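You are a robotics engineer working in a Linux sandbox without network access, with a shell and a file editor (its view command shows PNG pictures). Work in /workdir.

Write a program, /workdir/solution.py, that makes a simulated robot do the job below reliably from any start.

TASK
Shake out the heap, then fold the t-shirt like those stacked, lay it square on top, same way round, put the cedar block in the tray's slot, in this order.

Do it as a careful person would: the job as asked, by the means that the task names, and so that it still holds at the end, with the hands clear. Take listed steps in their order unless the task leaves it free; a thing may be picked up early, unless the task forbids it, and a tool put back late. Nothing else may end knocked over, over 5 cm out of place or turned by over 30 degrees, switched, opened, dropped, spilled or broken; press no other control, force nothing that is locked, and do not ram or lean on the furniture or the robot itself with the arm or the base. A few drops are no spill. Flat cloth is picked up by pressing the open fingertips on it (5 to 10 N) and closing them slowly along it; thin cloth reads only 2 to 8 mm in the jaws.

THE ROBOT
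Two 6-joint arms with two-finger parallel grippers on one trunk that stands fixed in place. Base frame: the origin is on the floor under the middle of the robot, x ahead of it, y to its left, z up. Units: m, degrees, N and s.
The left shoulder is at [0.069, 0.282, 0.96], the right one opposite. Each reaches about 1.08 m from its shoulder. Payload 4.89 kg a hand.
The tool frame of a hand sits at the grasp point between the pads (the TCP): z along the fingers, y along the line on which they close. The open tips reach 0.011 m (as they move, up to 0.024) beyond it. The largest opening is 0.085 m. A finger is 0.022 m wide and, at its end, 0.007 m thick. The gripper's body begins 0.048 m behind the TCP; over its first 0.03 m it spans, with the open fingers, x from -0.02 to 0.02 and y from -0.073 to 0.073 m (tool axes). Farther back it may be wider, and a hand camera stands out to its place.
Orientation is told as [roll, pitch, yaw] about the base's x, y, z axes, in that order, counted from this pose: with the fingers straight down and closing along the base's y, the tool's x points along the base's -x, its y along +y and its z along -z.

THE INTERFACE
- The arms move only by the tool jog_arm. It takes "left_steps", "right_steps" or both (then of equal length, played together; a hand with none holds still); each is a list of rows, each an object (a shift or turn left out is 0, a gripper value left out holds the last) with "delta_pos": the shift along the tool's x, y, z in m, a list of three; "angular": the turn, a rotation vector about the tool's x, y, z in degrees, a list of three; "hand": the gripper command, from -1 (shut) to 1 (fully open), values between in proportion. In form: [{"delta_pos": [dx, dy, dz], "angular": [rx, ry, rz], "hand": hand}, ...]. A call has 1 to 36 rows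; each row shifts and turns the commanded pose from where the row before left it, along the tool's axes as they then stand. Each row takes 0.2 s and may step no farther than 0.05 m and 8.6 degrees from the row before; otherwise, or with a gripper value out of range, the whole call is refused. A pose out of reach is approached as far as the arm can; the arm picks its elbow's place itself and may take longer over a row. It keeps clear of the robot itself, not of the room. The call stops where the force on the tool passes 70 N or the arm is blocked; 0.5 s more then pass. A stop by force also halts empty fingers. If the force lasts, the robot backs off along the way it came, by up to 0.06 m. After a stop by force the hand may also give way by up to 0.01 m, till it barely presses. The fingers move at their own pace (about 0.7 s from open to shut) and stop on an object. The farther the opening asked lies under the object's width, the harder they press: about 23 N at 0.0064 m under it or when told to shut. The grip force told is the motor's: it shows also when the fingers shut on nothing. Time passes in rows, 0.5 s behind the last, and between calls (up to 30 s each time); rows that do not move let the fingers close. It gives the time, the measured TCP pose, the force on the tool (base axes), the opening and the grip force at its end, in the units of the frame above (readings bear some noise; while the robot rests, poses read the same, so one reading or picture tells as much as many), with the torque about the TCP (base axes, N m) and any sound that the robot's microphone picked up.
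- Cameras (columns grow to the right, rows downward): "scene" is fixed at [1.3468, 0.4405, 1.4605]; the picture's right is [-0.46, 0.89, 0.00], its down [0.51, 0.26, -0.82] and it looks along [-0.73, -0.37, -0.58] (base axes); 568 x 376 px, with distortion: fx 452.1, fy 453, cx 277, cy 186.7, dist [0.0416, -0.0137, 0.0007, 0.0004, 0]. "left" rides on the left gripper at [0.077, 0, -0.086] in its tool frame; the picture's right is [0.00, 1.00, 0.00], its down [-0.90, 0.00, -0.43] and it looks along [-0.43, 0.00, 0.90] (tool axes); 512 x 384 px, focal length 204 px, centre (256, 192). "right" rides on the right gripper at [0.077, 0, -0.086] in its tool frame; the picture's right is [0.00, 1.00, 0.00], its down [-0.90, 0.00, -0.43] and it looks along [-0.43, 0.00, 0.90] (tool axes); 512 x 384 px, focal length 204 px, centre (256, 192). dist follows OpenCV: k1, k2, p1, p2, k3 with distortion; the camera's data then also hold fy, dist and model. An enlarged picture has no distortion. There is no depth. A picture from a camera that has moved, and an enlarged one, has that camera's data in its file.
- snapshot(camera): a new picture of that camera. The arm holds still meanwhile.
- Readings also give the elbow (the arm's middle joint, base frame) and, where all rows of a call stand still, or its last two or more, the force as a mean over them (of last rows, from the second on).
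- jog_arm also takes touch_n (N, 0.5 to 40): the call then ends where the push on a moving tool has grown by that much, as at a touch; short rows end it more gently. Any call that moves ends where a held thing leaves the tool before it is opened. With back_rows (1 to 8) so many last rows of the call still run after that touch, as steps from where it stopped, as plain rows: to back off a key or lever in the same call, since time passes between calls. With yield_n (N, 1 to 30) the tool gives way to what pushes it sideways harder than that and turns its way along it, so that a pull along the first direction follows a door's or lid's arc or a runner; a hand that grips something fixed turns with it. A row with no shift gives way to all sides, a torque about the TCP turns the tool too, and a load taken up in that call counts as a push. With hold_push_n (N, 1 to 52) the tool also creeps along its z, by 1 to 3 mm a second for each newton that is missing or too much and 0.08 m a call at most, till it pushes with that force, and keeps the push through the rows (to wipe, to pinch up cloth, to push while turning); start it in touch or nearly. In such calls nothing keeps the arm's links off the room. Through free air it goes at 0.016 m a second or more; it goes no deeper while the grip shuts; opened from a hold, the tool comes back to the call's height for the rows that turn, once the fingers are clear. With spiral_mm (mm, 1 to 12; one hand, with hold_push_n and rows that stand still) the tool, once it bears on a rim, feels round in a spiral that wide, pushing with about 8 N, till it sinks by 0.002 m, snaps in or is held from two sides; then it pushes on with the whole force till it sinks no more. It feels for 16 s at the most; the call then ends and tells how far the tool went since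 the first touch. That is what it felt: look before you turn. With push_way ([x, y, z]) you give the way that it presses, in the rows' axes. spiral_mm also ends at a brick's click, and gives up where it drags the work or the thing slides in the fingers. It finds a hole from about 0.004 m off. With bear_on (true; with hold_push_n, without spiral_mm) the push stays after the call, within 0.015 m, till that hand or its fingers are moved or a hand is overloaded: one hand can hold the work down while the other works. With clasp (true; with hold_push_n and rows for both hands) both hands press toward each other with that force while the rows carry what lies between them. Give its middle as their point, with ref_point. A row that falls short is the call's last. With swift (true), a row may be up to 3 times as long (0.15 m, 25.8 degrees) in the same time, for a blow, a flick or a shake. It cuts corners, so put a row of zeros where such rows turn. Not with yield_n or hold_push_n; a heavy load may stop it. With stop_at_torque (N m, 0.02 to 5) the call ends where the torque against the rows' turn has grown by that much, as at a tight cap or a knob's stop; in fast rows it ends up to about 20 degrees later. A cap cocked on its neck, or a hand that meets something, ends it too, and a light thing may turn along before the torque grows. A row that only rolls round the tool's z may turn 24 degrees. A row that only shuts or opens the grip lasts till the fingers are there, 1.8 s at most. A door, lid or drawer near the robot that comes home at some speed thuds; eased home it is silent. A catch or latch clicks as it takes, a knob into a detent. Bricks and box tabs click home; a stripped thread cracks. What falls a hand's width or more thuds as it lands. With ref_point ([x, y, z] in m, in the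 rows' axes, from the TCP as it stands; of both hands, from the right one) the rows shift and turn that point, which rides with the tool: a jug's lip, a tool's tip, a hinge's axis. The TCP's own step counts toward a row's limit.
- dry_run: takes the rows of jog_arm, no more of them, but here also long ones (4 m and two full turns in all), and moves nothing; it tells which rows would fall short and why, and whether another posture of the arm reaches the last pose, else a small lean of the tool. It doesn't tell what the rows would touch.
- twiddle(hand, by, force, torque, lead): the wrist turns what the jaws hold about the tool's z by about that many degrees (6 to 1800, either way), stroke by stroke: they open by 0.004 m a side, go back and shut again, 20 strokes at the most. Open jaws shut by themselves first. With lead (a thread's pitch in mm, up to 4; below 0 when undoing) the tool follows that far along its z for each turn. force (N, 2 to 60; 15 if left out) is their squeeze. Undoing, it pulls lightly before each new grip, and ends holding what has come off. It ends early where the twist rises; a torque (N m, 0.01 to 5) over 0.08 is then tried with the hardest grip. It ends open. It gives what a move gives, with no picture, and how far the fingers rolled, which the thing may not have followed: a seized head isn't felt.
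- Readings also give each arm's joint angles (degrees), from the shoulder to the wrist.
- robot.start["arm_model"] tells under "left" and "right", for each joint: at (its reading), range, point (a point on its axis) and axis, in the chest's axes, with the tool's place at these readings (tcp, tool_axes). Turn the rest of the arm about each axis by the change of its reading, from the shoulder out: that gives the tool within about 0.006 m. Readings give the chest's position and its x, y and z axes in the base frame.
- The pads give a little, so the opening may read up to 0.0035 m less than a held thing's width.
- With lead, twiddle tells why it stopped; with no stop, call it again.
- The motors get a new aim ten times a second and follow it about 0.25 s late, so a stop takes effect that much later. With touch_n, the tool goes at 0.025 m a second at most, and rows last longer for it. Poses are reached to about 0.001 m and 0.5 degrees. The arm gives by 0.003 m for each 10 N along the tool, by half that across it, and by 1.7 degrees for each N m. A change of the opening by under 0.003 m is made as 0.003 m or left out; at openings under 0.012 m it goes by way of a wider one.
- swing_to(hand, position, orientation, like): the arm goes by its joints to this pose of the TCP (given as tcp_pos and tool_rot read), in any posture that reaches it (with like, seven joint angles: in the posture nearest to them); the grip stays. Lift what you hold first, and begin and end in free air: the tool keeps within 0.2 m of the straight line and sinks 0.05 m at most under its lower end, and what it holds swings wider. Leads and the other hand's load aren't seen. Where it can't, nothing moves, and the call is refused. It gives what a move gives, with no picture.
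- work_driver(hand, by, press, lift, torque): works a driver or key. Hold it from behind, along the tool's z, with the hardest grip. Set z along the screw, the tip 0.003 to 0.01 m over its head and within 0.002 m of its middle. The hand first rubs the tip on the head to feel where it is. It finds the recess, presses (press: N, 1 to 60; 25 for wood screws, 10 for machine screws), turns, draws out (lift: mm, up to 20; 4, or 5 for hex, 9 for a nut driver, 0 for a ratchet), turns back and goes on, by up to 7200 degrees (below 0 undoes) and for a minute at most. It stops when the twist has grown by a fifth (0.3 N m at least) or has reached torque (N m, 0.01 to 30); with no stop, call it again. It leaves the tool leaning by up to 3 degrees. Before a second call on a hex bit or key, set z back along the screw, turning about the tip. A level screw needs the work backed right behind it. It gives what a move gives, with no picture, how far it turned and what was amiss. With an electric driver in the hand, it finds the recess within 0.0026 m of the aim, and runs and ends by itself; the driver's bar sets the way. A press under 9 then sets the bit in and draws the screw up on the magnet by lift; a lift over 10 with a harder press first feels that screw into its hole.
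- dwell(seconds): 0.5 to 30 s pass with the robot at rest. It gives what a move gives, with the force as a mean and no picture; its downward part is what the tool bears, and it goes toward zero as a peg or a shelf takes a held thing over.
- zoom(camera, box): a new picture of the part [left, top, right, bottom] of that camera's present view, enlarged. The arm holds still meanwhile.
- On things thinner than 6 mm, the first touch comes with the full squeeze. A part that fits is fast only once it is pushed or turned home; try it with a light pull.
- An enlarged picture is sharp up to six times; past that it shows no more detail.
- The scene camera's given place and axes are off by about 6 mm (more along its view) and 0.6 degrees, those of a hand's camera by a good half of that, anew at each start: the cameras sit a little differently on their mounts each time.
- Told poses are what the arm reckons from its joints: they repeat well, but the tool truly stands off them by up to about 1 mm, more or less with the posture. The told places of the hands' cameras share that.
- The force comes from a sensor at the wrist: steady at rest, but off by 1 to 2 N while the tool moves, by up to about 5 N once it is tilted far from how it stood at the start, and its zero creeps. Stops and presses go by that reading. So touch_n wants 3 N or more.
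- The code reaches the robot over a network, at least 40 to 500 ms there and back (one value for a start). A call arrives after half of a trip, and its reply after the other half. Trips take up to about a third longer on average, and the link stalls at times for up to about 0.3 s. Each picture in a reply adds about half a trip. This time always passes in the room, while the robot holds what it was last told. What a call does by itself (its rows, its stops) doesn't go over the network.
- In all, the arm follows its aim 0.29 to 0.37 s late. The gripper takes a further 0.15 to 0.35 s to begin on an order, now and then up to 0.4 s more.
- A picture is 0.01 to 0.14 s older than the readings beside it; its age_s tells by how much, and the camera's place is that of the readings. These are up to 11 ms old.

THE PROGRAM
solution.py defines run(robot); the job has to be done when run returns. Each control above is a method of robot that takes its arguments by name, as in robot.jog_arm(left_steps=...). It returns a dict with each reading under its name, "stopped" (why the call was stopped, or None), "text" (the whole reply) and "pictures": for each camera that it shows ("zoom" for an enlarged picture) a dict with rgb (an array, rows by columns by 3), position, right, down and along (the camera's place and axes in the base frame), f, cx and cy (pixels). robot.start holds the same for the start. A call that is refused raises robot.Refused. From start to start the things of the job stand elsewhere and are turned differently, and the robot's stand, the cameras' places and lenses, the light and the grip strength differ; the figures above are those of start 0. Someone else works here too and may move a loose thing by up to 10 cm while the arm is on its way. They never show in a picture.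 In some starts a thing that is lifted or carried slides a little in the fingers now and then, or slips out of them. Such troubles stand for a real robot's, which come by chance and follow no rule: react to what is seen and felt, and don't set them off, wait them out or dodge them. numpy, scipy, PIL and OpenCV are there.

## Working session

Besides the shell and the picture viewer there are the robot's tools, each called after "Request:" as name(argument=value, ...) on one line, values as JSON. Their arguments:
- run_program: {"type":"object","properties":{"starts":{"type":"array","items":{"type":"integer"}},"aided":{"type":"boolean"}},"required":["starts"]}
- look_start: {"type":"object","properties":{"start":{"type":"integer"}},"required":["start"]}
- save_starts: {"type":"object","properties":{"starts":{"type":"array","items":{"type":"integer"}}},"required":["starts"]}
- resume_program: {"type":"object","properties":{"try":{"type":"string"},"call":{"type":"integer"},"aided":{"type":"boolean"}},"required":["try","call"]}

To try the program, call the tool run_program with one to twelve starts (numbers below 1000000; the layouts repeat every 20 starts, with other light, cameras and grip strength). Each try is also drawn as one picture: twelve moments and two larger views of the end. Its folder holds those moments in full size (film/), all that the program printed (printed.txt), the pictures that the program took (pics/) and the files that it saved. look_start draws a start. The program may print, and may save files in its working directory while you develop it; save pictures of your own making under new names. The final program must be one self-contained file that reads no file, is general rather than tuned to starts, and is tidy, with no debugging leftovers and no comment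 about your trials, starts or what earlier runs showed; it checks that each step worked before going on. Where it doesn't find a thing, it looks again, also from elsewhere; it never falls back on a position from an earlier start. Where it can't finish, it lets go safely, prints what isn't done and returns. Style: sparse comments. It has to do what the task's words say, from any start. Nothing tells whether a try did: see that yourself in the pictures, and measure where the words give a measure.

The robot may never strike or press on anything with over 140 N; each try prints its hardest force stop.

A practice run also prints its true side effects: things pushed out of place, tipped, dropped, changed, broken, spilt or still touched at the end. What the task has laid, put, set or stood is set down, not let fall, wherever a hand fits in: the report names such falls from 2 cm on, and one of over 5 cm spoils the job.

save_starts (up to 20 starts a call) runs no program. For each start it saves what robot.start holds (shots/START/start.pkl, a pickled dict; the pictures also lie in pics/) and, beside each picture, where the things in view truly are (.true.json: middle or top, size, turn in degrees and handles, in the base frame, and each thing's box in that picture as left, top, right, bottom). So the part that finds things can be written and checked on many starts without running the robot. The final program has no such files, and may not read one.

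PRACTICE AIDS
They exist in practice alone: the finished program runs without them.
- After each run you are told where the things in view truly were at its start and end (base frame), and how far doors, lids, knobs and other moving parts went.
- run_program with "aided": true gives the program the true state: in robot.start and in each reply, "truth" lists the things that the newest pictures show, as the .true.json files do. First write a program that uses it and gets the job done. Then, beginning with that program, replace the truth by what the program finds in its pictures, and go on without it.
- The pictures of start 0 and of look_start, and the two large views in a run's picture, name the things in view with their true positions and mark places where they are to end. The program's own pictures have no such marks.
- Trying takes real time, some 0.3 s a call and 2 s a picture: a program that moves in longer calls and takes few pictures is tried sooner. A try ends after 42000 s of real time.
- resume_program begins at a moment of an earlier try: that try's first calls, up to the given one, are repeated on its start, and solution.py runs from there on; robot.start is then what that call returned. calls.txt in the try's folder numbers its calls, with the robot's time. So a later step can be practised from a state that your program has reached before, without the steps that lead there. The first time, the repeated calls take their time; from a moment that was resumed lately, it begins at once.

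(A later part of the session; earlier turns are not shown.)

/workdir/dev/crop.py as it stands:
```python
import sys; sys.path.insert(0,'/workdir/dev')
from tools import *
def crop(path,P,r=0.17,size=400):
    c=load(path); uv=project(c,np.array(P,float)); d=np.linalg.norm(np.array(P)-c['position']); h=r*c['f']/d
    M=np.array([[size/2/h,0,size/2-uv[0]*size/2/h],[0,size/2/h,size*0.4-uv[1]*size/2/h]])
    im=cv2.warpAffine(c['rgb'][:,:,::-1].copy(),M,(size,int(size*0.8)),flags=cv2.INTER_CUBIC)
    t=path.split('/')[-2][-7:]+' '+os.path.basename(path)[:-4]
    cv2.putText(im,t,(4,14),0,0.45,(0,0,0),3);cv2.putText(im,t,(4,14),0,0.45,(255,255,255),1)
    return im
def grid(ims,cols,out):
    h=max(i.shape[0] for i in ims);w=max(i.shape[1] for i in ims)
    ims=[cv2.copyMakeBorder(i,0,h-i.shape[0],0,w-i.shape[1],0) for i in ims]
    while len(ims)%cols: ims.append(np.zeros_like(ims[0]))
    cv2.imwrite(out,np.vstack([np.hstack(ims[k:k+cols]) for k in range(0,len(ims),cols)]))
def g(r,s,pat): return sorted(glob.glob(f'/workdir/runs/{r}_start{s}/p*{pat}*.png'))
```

View /workdir/dev/a.png

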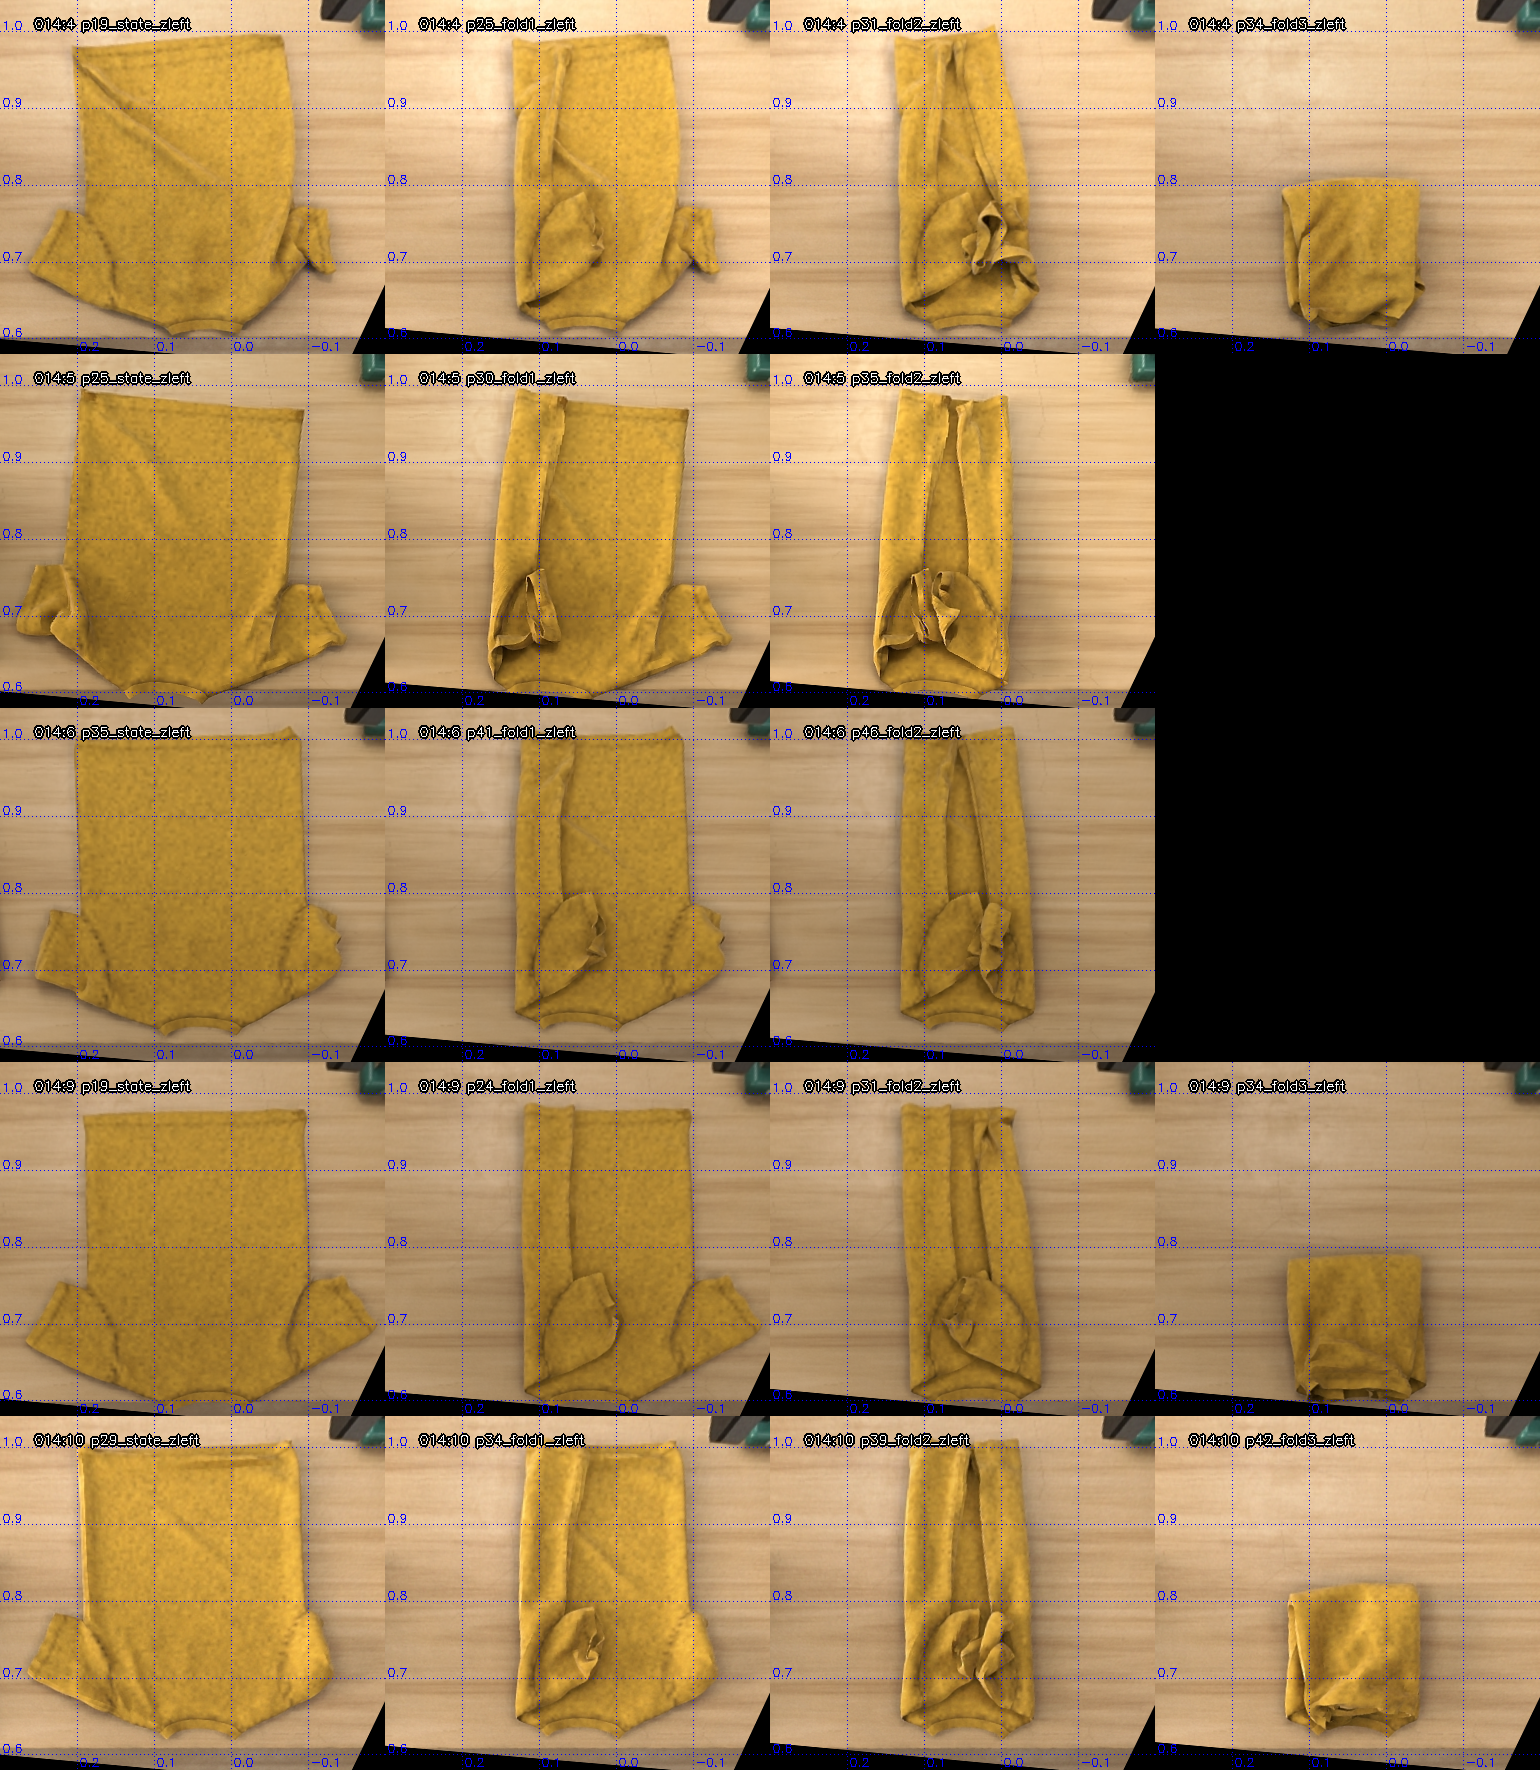

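```bash
cd /workdir/dev; ls; wc -l core.py see.py job.py; python v4.py 014:6 014:10 014:8; cat v4.py
```

```text
a.png
b.png
build.sh
core.py
core_010.py
core_013.py
crop.py
devlog.py
e1.py
e2.py
e3.py
e4.py
e5.py
e6.py
fake.py
harness.py
job.py
job_010.py
job_011.py
job_012.py
job_013.py
lib.py
lib0.py
mont.py
see.py
see_010.py
see_011.py
see_013.py
t10.py
t11.py
t12.py
t13.py
t14.py
t15.py
t16.py
t17.py
t18.py
t19.py
t20.py
t21.py
t22.py
t3.py
t4.py
t5.py
t6.py
t7.py
t8.py
t9.py
tools.py
v1.py
v2.py
v3.py
v4.py
v5.py
  242 core.py
  298 see.py
  726 job.py
 1266 total
from crop import *
import sys
rows=[]
for a in sys.argv[1:]:
    r,s=a.split(':'); ims=[]
    for f in g(r,s,'state_z')[1:9]:
        im=ortho(load(f),0.857,0.56,1.04,-0.24,0.34,0.0024); t=f'{s} '+os.path.basename(f)[:3]
        cv2.putText(im,t,(34,28),0,0.45,(0,0,0),3);cv2.putText(im,t,(34,28),0,0.45,(255,255,255),1); ims.append(im)
    rows+=ims+[np.zeros((10,10,3),np.uint8)]*(8-len(ims))
grid(rows,8,'a.png')
```

```bash
cd /workdir; for s in 6 10 8; do echo == $s; grep -E '^(STATE|TROUBLE|FOLD|TRAY|STACKED)' runs/014_start$s/log.txt | cut -c1-220; done
```

```text
== 6
STATE misfit 33.411 area 0.022 flat True origin [0.686, -0.23] d [0.287, 0.958] front True sh False hem False off [0.257, 0.107, 0.127, 0.27] False
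STATE misfit 3.615 area 0.078 flat False origin [0.503, 0.036] d [0.999, -0.045] front True sh False hem True off [0.111, 0.009, 0.005, 0.019] False
STATE misfit 8.282 area 0.108 flat False origin [0.605, 0.053] d [0.998, -0.062] front False sh True hem False off [0.003, 0.01, 0.011, 0.038] False
STATE misfit 9.014 area 0.107 flat False origin [0.626, 0.049] d [0.998, 0.07] front False sh True hem False off [0.011, 0.003, 0.001, 0.037] False
STATE misfit 4.975 area 0.105 flat False origin [0.595, 0.041] d [0.997, 0.075] front False sh False hem True off [0.043, 0.005, 0.001, 0.036] False
STATE misfit 5.657 area 0.117 flat True origin [0.615, 0.04] d [0.999, 0.045] front False sh True hem True off [0.005, 0.003, 0.007, 0.04] True
FOLD held left [0.003, -0.0, -0.006] 0.009
FOLD held left [-0.005, -0.006, -0.01] 0.002
FOLD held right [-0.006, -0.006, -0.008] 0.002
FOLD sides [[-0.003, -0.005, -0.008, -0.009, -0.012, -0.021], [-0.008, -0.007, -0.007, -0.008, -0.011, -0.017]]
== 10
STATE misfit 32.594 area 0.021 flat True origin [0.716, 0.181] d [-0.039, -0.999] front True sh False hem False off [0.09, 0.302, 0.225, 0.272] False
STATE misfit 4.822 area 0.077 flat False origin [0.522, 0.033] d [0.979, 0.205] front False sh False hem True off [0.099, 0.003, 0.006, 0.028] False
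STATE misfit 8.104 area 0.104 flat False origin [0.636, 0.049] d [1.0, 0.024] front False sh True hem False off [0.003, 0.007, 0.005, 0.044] False
STATE misfit 9.272 area 0.107 flat True origin [0.612, 0.051] d [1.0, -0.019] front False sh True hem True off [0.015, 0.003, 0.003, 0.045] False
STATE misfit 5.828 area 0.111 flat True origin [0.615, 0.039] d [0.999, 0.039] front False sh True hem True off [0.005, 0.008, 0.003, 0.054] True
FOLD held left [-0.002, -0.008, -0.013] 0.003
FOLD held right [-0.004, -0.005, -0.006] 0.004
FOLD sides [[-0.0, -0.006, -0.012, -0.012, -0.017, -0.024], [-0.006, -0.007, -0.008, -0.007, -0.009, -0.014]]
FOLD cross [0.186, 0.171] 0.942 2.248
TRAY [-0.01, -0.188] ([0.753, 0.534], -3.5) ([0.745, 0.387], -4.0)
== 8
STATE misfit 32.84 area 0.022 flat True origin [0.712, 0.185] d [-0.041, -0.999] front True sh False hem False off [0.088, 0.3, 0.225, 0.271] False
TROUBLE the left hand has lost the cloth
STATE misfit 11.813 area 0.061 flat False origin [0.45, -0.029] d [0.884, 0.468] front False sh False hem False off [0.005, 0.054, 0.045, 0.002] False
STATE misfit 11.523 area 0.059 flat False origin [0.447, -0.054] d [0.831, 0.556] front False sh False hem False off [0.007, 0.037, 0.031, 0.01] False
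```

View /workdir/dev/a.png

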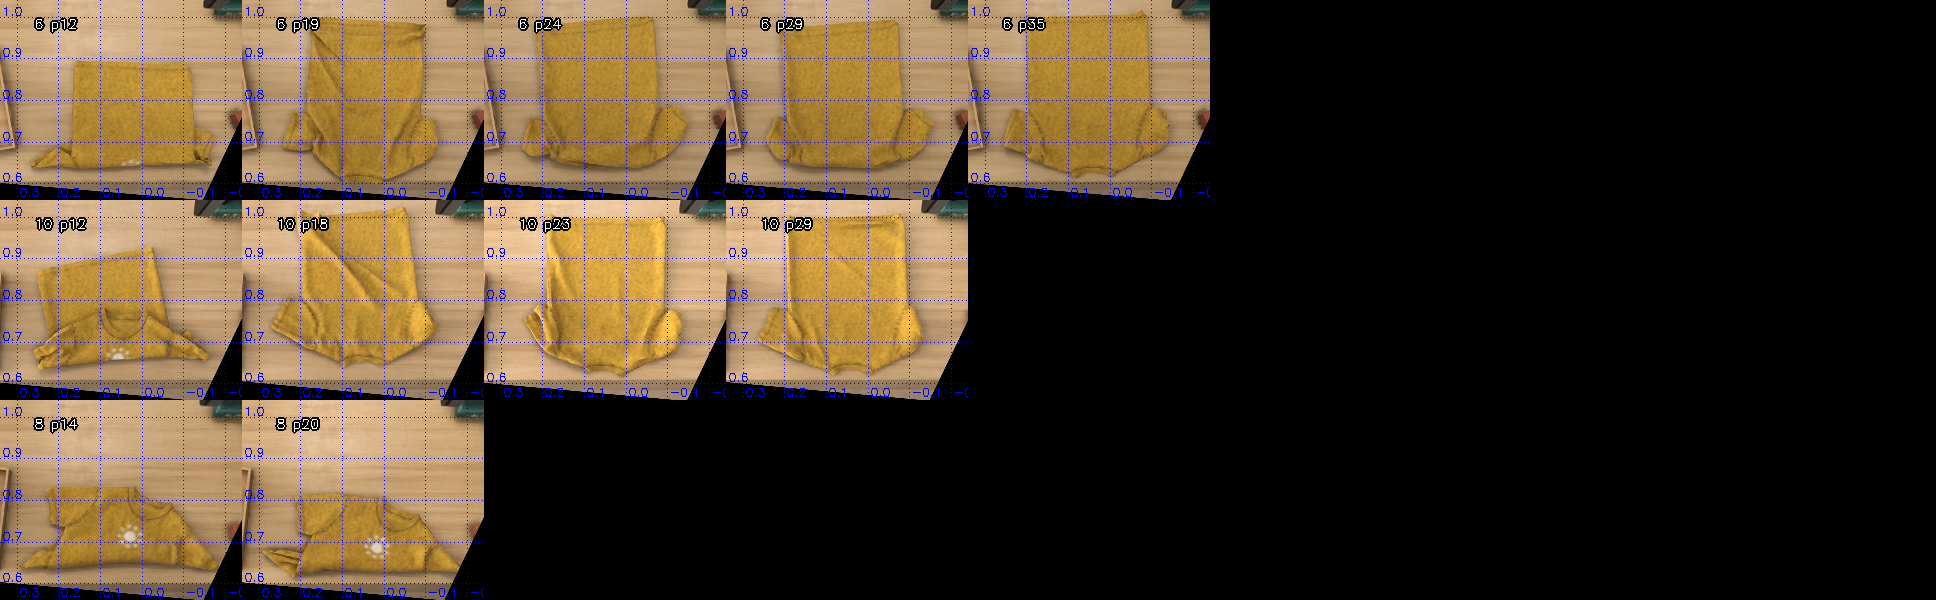

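```bash
cd /workdir/dev; sed -n 1,330p job.py
```

```text
def turned(R, yaw=0.0, tilt=0.0):
    """R tilted ahead and then turned about the vertical."""
    return Rotation.from_euler('yz', [-tilt, yaw], degrees=True).as_matrix() @ R


def blend(a, b, share):
    return a @ Rotation.from_rotvec(share * turn_between(a, b), degrees=True).as_matrix()


def facing(hand, way):
    """The heading of this direction, counted the way round that the hand's wrist prefers."""
    return (heading(way) + 90 * SIDE[hand] + 180) % 360 - 180 - 90 * SIDE[hand]


def both(value):
    return dict.fromkeys(HANDS, value)


def persist(step, *args):
    """Do a step, and up to twice more if its grip misses."""
    for _ in range(2):
        try:
            return step(*args)
        except Missed as miss:
            print('Gripping again:', miss)
    return step(*args)
V = {'redo': False, 'inset': 0.021, 'in': 0.035}  # DEV


class Job:
    def __init__(self, bot):
        self.bot, self.tee = bot, Tee()
        self.table, self.edge, self.line, self.room = 0.85, 0.6, 0.05, ROOM
        self.tint = self.pile_tint = self.pile = self.pile_top = self.pile_size = self.slot = self.tray_home = None

    # Looking

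    def posts(self):
        return {'left': (vec(0.72, self.line + 0.07, self.table + 0.4), aim(-5, 5)),
                'right': (vec(0.6, self.line - 0.3, self.table + 0.33), aim(20, 10))}

    def aside(self, hand):
        return {hand: (vec(0.55, 0.35 * SIDE[hand], self.table + 0.33), aim())}

    def retire(self, path=None):
        if path or any(np.linalg.norm(self.bot.pos(h) - post[0]) > 0.02 for h, post in self.posts().items()):
            (path or self.bot.path(True)).dodge(self.posts(), speed=0.55, gaps=both(MAX_GAP)).play()

    def hover(self, hand, point, height, path=None):
        """A picture from above this point."""
        spot = vec(point[0] + 0.02, point[1], self.table + height)
        R = next((R for R in (aim(0, lean) for lean in range(0, 40, 5)) if reaches(hand, spot, R)), aim(0, 40))
        (path or self.bot.path(True)).to({hand: (spot, R)}, speed=0.5, gaps={hand: MAX_GAP}).play()
        return self.bot.picture(hand)

    def views(self):
        """Pictures of the table from one place after the other."""
        self.retire()
        yield self.bot.picture('left')
        yield self.bot.picture('right')
        for hand in HANDS:
            yield self.hover(hand, vec(self.edge + 0.12, 0.35 * SIDE[hand]), 0.4)

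    def cloth(self, pic, height=0.006):
        plan = Plan(pic, self.table + height)
        return next((patch for patch in plan.patches(plan.like(self.tint), 0.003) if patch.middle[0] > self.edge - 0.03), None)

    def look(self, height=0.006):
        for pic in self.views():
            patch = self.cloth(pic, height)
            if patch:
                self.retire()
                return patch
        raise Lost('the t-shirt is not in sight')

    def touch(self, hand, point, high, low):
        """The height at which the fingertips meet something, or None."""
        R = aim()
        self.bot.path(True).to({hand: tcp(at(point, high + 0.05), R)}, speed=0.5, gaps={hand: 0.02}) \
            .to({hand: tcp(at(point, high), R)}, speed=0.15).play()
        free = self.bot.path().to({hand: tcp(at(point, low), R)}, speed=0.025).play(touch_n=4)
        height = self.bot.pos(hand)[2] - tip_length(0.02)
        self.bot.path().by({hand: 0.08 * UP}).play()
        return None if free else height

    def survey(self):
        """Find the table, the heap and the pile."""
        views = self.views()
        pics = [next(views), next(views)]
        self.table = level_height(pics, (0.62, -0.35), (0.92, 0.35), np.arange(0.7, 1.0, 0.005))
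        for pic in itertools.chain(pics[:1], views):
            plan = Plan(pic, self.table)
            self.edge = table_edge(plan, (-0.2, 0.4))
            near = plan.seen & (plan.xy[..., 0] > self.edge) & (plan.xy[..., 0] < self.edge + 0.4)
            things = plan.patches(near & (np.linalg.norm(plan.tint, axis=-1) > 0.3), 0.012)
            if len(things) > 1:
                break
        else:
            raise Trouble('the heap and the pile are not both in sight')
        heap = min(things[:3], key=lambda t: abs(t.middle[1]))
        pile = next(t for t in things if t is not heap)
        self.tint, self.pile_tint = heap.tint, pile.tint
        bare = max((vec(self.edge + 0.05, y) for y in np.arange(0, 0.21, 0.05)), key=heap.outside)
        touched = self.touch('left', bare, self.table + 0.025, self.table - 0.025)
        if touched is None:
            raise Trouble('the table top was not felt')
        self.table, self.pile_top = touched, touched + 0.07
        self.pile = (plan.eye[:2] + (pile.middle - plan.eye[:2]) * 0.87, 0.0)
        self.find_pile()
        touched = self.touch('left', self.pile[0], self.table + 0.12, self.table + 0.02)
        self.pile_top = touched + 0.001 if touched else self.pile_top
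        self.find_pile()
        self.bot.log('survey', self.table, self.edge, self.tint, self.pile_tint, self.pile, self.pile_top, self.pile_size, self.slot)  # DEV

    def find_pile(self):
        for shift in ((0, -0.05), (0, -0.15), (-0.05, 0.08), (0, -0.25)):
            pic = self.hover('left', self.pile[0] + shift, 0.3)
            plan = Plan(pic, self.pile_top - 0.012)
            for patch in plan.patches(plan.like(self.pile_tint), 0.015):
                middle, size, turn = patch.box()
                rims = Plan(pic, self.table + 0.018, middle - 0.26, middle + 0.26, 0.001)
                centre, slot_turn, clearness = find_slot(rims, middle, turn, np.arange(-0.18, -0.125, 0.002))
                if clearness > 0.15:
                    self.pile, self.pile_size, self.slot = (middle, (turn + slot_turn) / 2), size + 0.012, (centre, slot_turn)
                    return
        raise Trouble('the pile and the tray are not in sight')

    def find_slot(self):
        centre, turn = self.slot
        for shift in ((0, 0.02), (-0.06, -0.04), (0.06, 0.02)):
            rims = Plan(self.hover('left', centre + shift, 0.3), self.table + 0.018, centre - 0.26, centre + 0.26, 0.001)
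            found, found_turn, clearness = find_slot(rims, centre + (shift[0], 0), turn, np.arange(-0.11, 0.11, 0.002))
            if clearness > 0.15:
                self.slot, self.pile = (found, found_turn), (self.pile[0] + found - centre, self.pile[1])
                return
        raise Trouble("the tray's slot is not in sight")

    # Taking hold of cloth

    def pinch(self, spots, gap=0.034, thickness=0.002, least_lean=0, onward=None, path=None, feel_from=0.0, least_gap=0.0):
        """spots: hand -> (where the jaws shall meet, the way from there to the outer finger or None, yaw).
        onward: hand -> points that the fingertips have to reach next."""
        bot = self.bot
        routes = {}
        for h, (point, out, _) in spots.items():
            first = at(point if out is None else point + gap / 2 * out, self.table)
            routes[h] = [first, first + (0.065 + feel_from) * UP] + (onward[h] if onward else [])
        room, self.room = self.room, ROOM
        rotations = postures(routes, {h: spot[2] for h, spot in spots.items()}, least_lean, room)
        low, slide = {}, {}
        for h, (point, out, _) in spots.items():
            R = rotations[h]
            across = unit(R[:2, 1])
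            slide[h] = np.zeros(3) if out is None else at(-gap / 2 * across * np.sign(across @ out), 0)
            rise = thickness + 0.011 * abs(R[2, 0]) + 0.004
            low[h] = (at(point, self.table + rise) - slide[h] - tip_length(gap) * R[:, 2], R)
        path = path or bot.path(True)
        path.dodge({h: (p + (0.055 + feel_from) * UP, R) for h, (p, R) in low.items()}, speed=0.55, gaps=dict.fromkeys(spots, gap))
        arrived = path.wait(1).to({h: (p + feel_from * UP, R) for h, (p, R) in low.items()}, speed=0.15).play()
        if arrived and feel_from:
            bot.path().to(low, speed=0.025).play(touch_n=5)
        if arrived:
            push = {h: bot.force(h)[2] for h in spots}
            path = bot.path().by({h: -np.clip(0.0003 * (8 - push[h]) + 0.004 * (push[h] < 3), -0.004, 0.0064) * UP for h in spots}).wait(1)
            for k in range(5, -1, -1):
                path.by({h: slide[h] / 6 for h in spots}, gaps=dict.fromkeys(spots, gap * k / 6))
            path.wait(1, dict.fromkeys(spots, 0.0)).play()
        else:
            self.room = room + 0.012
        if not all(self.holds(h) and bot.gap(h) > least_gap for h in spots):
            bot.path().wait(2, dict.fromkeys(spots, gap)).by(dict.fromkeys(spots, 0.1 * UP)).play()
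            raise Missed('a hand got no hold of the cloth')

    def holds(self, hand):
        return 0.001 < self.bot.gap(hand) < 0.02

    def carry(self, path, hands=HANDS, **options):
        arrived = path.play(**options)
        for h in hands:
            if not self.holds(h):
                raise Trouble('the %s hand has lost the cloth' % h)
        if not arrived and 'touch_n' not in options:
            raise Trouble('a move with the cloth fell short')

    def pinch_edges(self, patch, points, out, inset=0.027, **options):
        """Both hands clip an edge of the patch near these points."""
        self.pinch({h: (patch.edge(point, out) - inset * out, out, facing(h, points[OTHER[h]] - point))
                    for h, point in points.items()}, **options)

    def grip_point(self, patch, tip):
        """A point a little inside this tip of the outline that lies on the bare table."""
        x, y = patch.points.T
        points = patch.points[(x > self.edge + 0.025) & (y < self.slot[0][1] - 0.07)]
        if not len(points):
            raise Trouble('the t-shirt does not lie on the table')
        cost = np.linalg.norm(points - patch.inward(tip, 0.02), axis=1) + 3 * np.maximum(patch.outside(points) + 0.006, 0)
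        return points[cost.argmin()]

    def last_holder(self):
        """Raise the hands and open all but one that still holds cloth; gives that hand or None."""
        bot = self.bot
        hand = next(filter(self.holds, HANDS), None)
        path = bot.path().wait(2, {h: 0.05 for h in HANDS if h != hand})
        path.by({h: max(0.0, self.table + 0.2 - bot.pos(h)[2]) * UP for h in HANDS}).play()
        return hand

    def put_down(self):
        """Lower any cloth that is held onto the free part of the table."""
        hand = self.last_holder()
        if hand is None:
            return
        s, y = SIDE[hand], self.line - 0.07
        path = self.bot.path(True).to(self.aside(OTHER[hand]), speed=0.5)
        path.to({hand: (vec(0.73, y, self.table + 0.48), aim(-30 * s, 60))}, speed=0.25).wait(2)
        path.to({hand: (vec(0.76, y, self.table + 0.08), aim(-45 * s, 20))}, speed=0.25).play()
        self.bot.path().wait(2, {hand: 0.06}).by({hand: 0.12 * UP}).play()

    # Shaking out

    def shake(self, path, hands):
        for stroke in (1, -1, 1, -1):
            path.by(dict.fromkeys(hands, stroke * vec(-0.055, 0, 0.12)), speed=0.7).wait(1)
        return path.wait(1)

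    def pair(self, x, y, height, half, tilt, lean=10):
        return {h: tcp(vec(x, y + SIDE[h] * half, self.table + height), clip_pose(h, tilt, lean)) for h in HANDS}

    def span(self):
        tips = [self.bot.pos(h) + 0.024 * self.bot.rot(h)[:, 2] for h in HANDS]
        return np.linalg.norm(tips[0] - tips[1])

    def hang(self, drop, slack):
        """Lift the cloth by both hands, draw it taut and shake it; gives half the distance between the hands."""
        bot = self.bot
        path = bot.path(True).by(both(0.055 * UP))
        path.to(self.pair(0.79, self.line + 0.02, drop + 0.06, self.span() / 2 - 0.004, 45), speed=0.35)
        self.carry(self.shake(path, HANDS) if slack > 0.1 else path)
        self.bot.snap('scene', 'lifted')  # DEV
        pull = min(slack, 0.225 - self.span() / 2)
        if pull > 0.003:
            self.carry(bot.path().by({h: vec(0, SIDE[h] * pull, 0) for h in HANDS}, speed=0.025), touch_n=3)
        self.carry(self.shake(bot.path(True).by({h: vec(0, -SIDE[h] * 0.005, 0) for h in HANDS}), HANDS))
        self.bot.snap('scene', 'hang')  # DEV
        return self.span() / 2

    def lay(self, drop, end, half):
        """Drag the hanging cloth flat towards the robot and let go of it at x = end."""
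        wide = max(0.0, half - 0.12)
        path = self.bot.path(True).to(self.pair(self.edge + 0.425 - 0.7 * wide, self.line + wide, drop, half, 65), speed=0.3)
        self.carry(path.wait(1).to(self.pair(end, self.line, 0.022, half, 30), speed=0.28))
        path = self.bot.path(True).wait(1, both(0.04))
        self.retire(path.by(both(vec(-0.035, 0, 0.012)), speed=0.1).by(both(vec(-0.01, 0, 0.09))))

    def lay_ahead(self, drop, half, curl):
        """Draw the hanging shirt onto the table over its edge, and let go when its lower end has come up.
        curl: how much of the hem is rolled up in the jaws and has to be wiped open."""
        path, y = self.bot.path(True), self.line + 0.005
        path.to(self.pair(self.edge - 0.06, y, drop + 0.04, half, 25, 15), speed=0.35, ease=True).wait(1)
        path.to(self.pair(self.edge - 0.04, y, drop, half, 25, 15), speed=0.2)
        self.carry(path.to(self.pair(self.edge + drop + 0.002 - 0.8 * curl, y, 0.016, half, 25, 20), speed=0.28))
        self.bot.snap('scene', 'ahead')  # DEV
        path = self.bot.path(True).wait(1, both(0.03)).by(both(vec(0.02, 0, 0.004)), speed=0.08)
        self.retire(path.by(both(vec(curl, 0, 0)), speed=0.08).by(both(vec(-0.015, 0, 0.055))))

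    def trail(self, hand):
        """Shake the cloth that one hand holds and lay it out in a line across the table."""
        s = SIDE[hand]
        path = self.bot.path(True).by({hand: 0.06 * UP}).to(self.aside(OTHER[hand]), speed=0.5)
        path.to({hand: (vec(0.74, self.line, self.table + 0.44), aim(-25 * s, 60))}, speed=0.4)
        self.shake(path, [hand]).to({hand: (vec(0.73, self.line - 0.16 * s, self.table + 0.45), aim(-35 * s, 65))}, speed=0.3)
        path.to({hand: (vec(0.76, self.line + 0.02 * s, self.table + 0.24), aim(-40 * s, 40))}, speed=0.3)
        self.carry(path.to({hand: (vec(0.78, self.line + 0.23 * s, self.table + 0.06), clip_pose(hand, 0, 20))}, speed=0.3), [hand])

    def spread_by_ends(self, patch):
        ends = dict(zip(HANDS, sorted(patch.ends(), key=lambda p: -p[1])))
        spots = {h: (self.grip_point(patch, ends[h]), None, facing(h, ends[OTHER[h]] - ends[h])) for h in HANDS}
        self.pinch(spots, gap=0.045, thickness=0.004, least_lean=15)
        self.lay(0.3, self.edge + 0.05, self.hang(0.33, 0.15))

    def spread_by_lowest(self, hand):
        """Hang the shirt from this hand and take what hung lowest with the other, till two far corners are held."""
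        bot = self.bot
        for k in range(3):
            take = OTHER[hand]
            self.trail(hand)
            patch = self.cloth(self.hover(take, vec(self.edge + 0.1, self.line + 0.12 * SIDE[take]), 0.36))
            if patch is None:
                raise Trouble('the t-shirt is not in sight')
            reach = patch.rim - bot.pos(hand)[:2]
            tip = patch.rim[np.argmax(np.linalg.norm(reach, axis=1) * (reach[:, 1] * SIDE[take] > 0))]
            self.pinch({take: (self.grip_point(patch, tip), None, facing(take, bot.pos(hand)[:2] - tip))}, gap=0.04, least_lean=15)
            if self.span() > 0.37 or k == 2:
                break
            bot.path().wait(2, {hand: MAX_GAP}).by({hand: 0.1 * UP}).play()
            hand = take
        self.lay(0.3, self.edge + 0.05, self.hang(0.33, 0.08))

    def spread_by_one_end(self, patch, which):
        point = self.grip_point(patch, sorted(patch.ends(), key=lambda p: abs(p[0] - 0.76))[which])
        hand = 'left' if point[1] > self.line else 'right'
        path = self.bot.path(True).to(self.aside(OTHER[hand]), speed=0.5)
        self.pinch({hand: (point, None, -30 * SIDE[hand])}, gap=0.045, thickness=0.004, path=path)
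        self.spread_by_lowest(hand)

    def take_edge(self, lie, own, down):
        """Clip the hem or the shoulders; tells whether that edge was the far one."""
        out = unit(lie.place((own[0, 0] + 0.01 * down, 0)) - lie.place((own[0, 0] - 0.01 * down, 0)))
        left, right = sorted(lie.place(own), key=lambda p: -p[1])
        self.pinch_edges(lie.patch, {'left': left, 'right': right}, out)
        return out[0] * (left - right)[1] > out[1] * (left - right)[0]

    def spread_by_hem(self, lie):
        """Lift the shirt by its hem and lay it face down with its collar towards the robot."""
        far = self.take_edge(lie, Tee.HEM - (0, 0.02) * np.sign(Tee.HEM), 1)
        turn_round = lie.front_up(self.tint) == far
        if turn_round:
            self.change_hands('left' if far else 'right')
        self.lay_ahead(0.365, self.hang(0.365, 0.02), 0.02 if turn_round == far else 0.0)

    def spread_by_shoulders(self, lie):
        self.take_edge(lie, Tee.SHOULDERS, -1)
        self.lay(0.335, self.edge + 0.06, self.hang(0.345, 0.02))

    def change_hands(self, far):
        """Put the two grips down one behind the other and take them up again the other way round."""
        bot, half = self.bot, self.span() / 2 - 0.003

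        def tips(share, shift, height):
```

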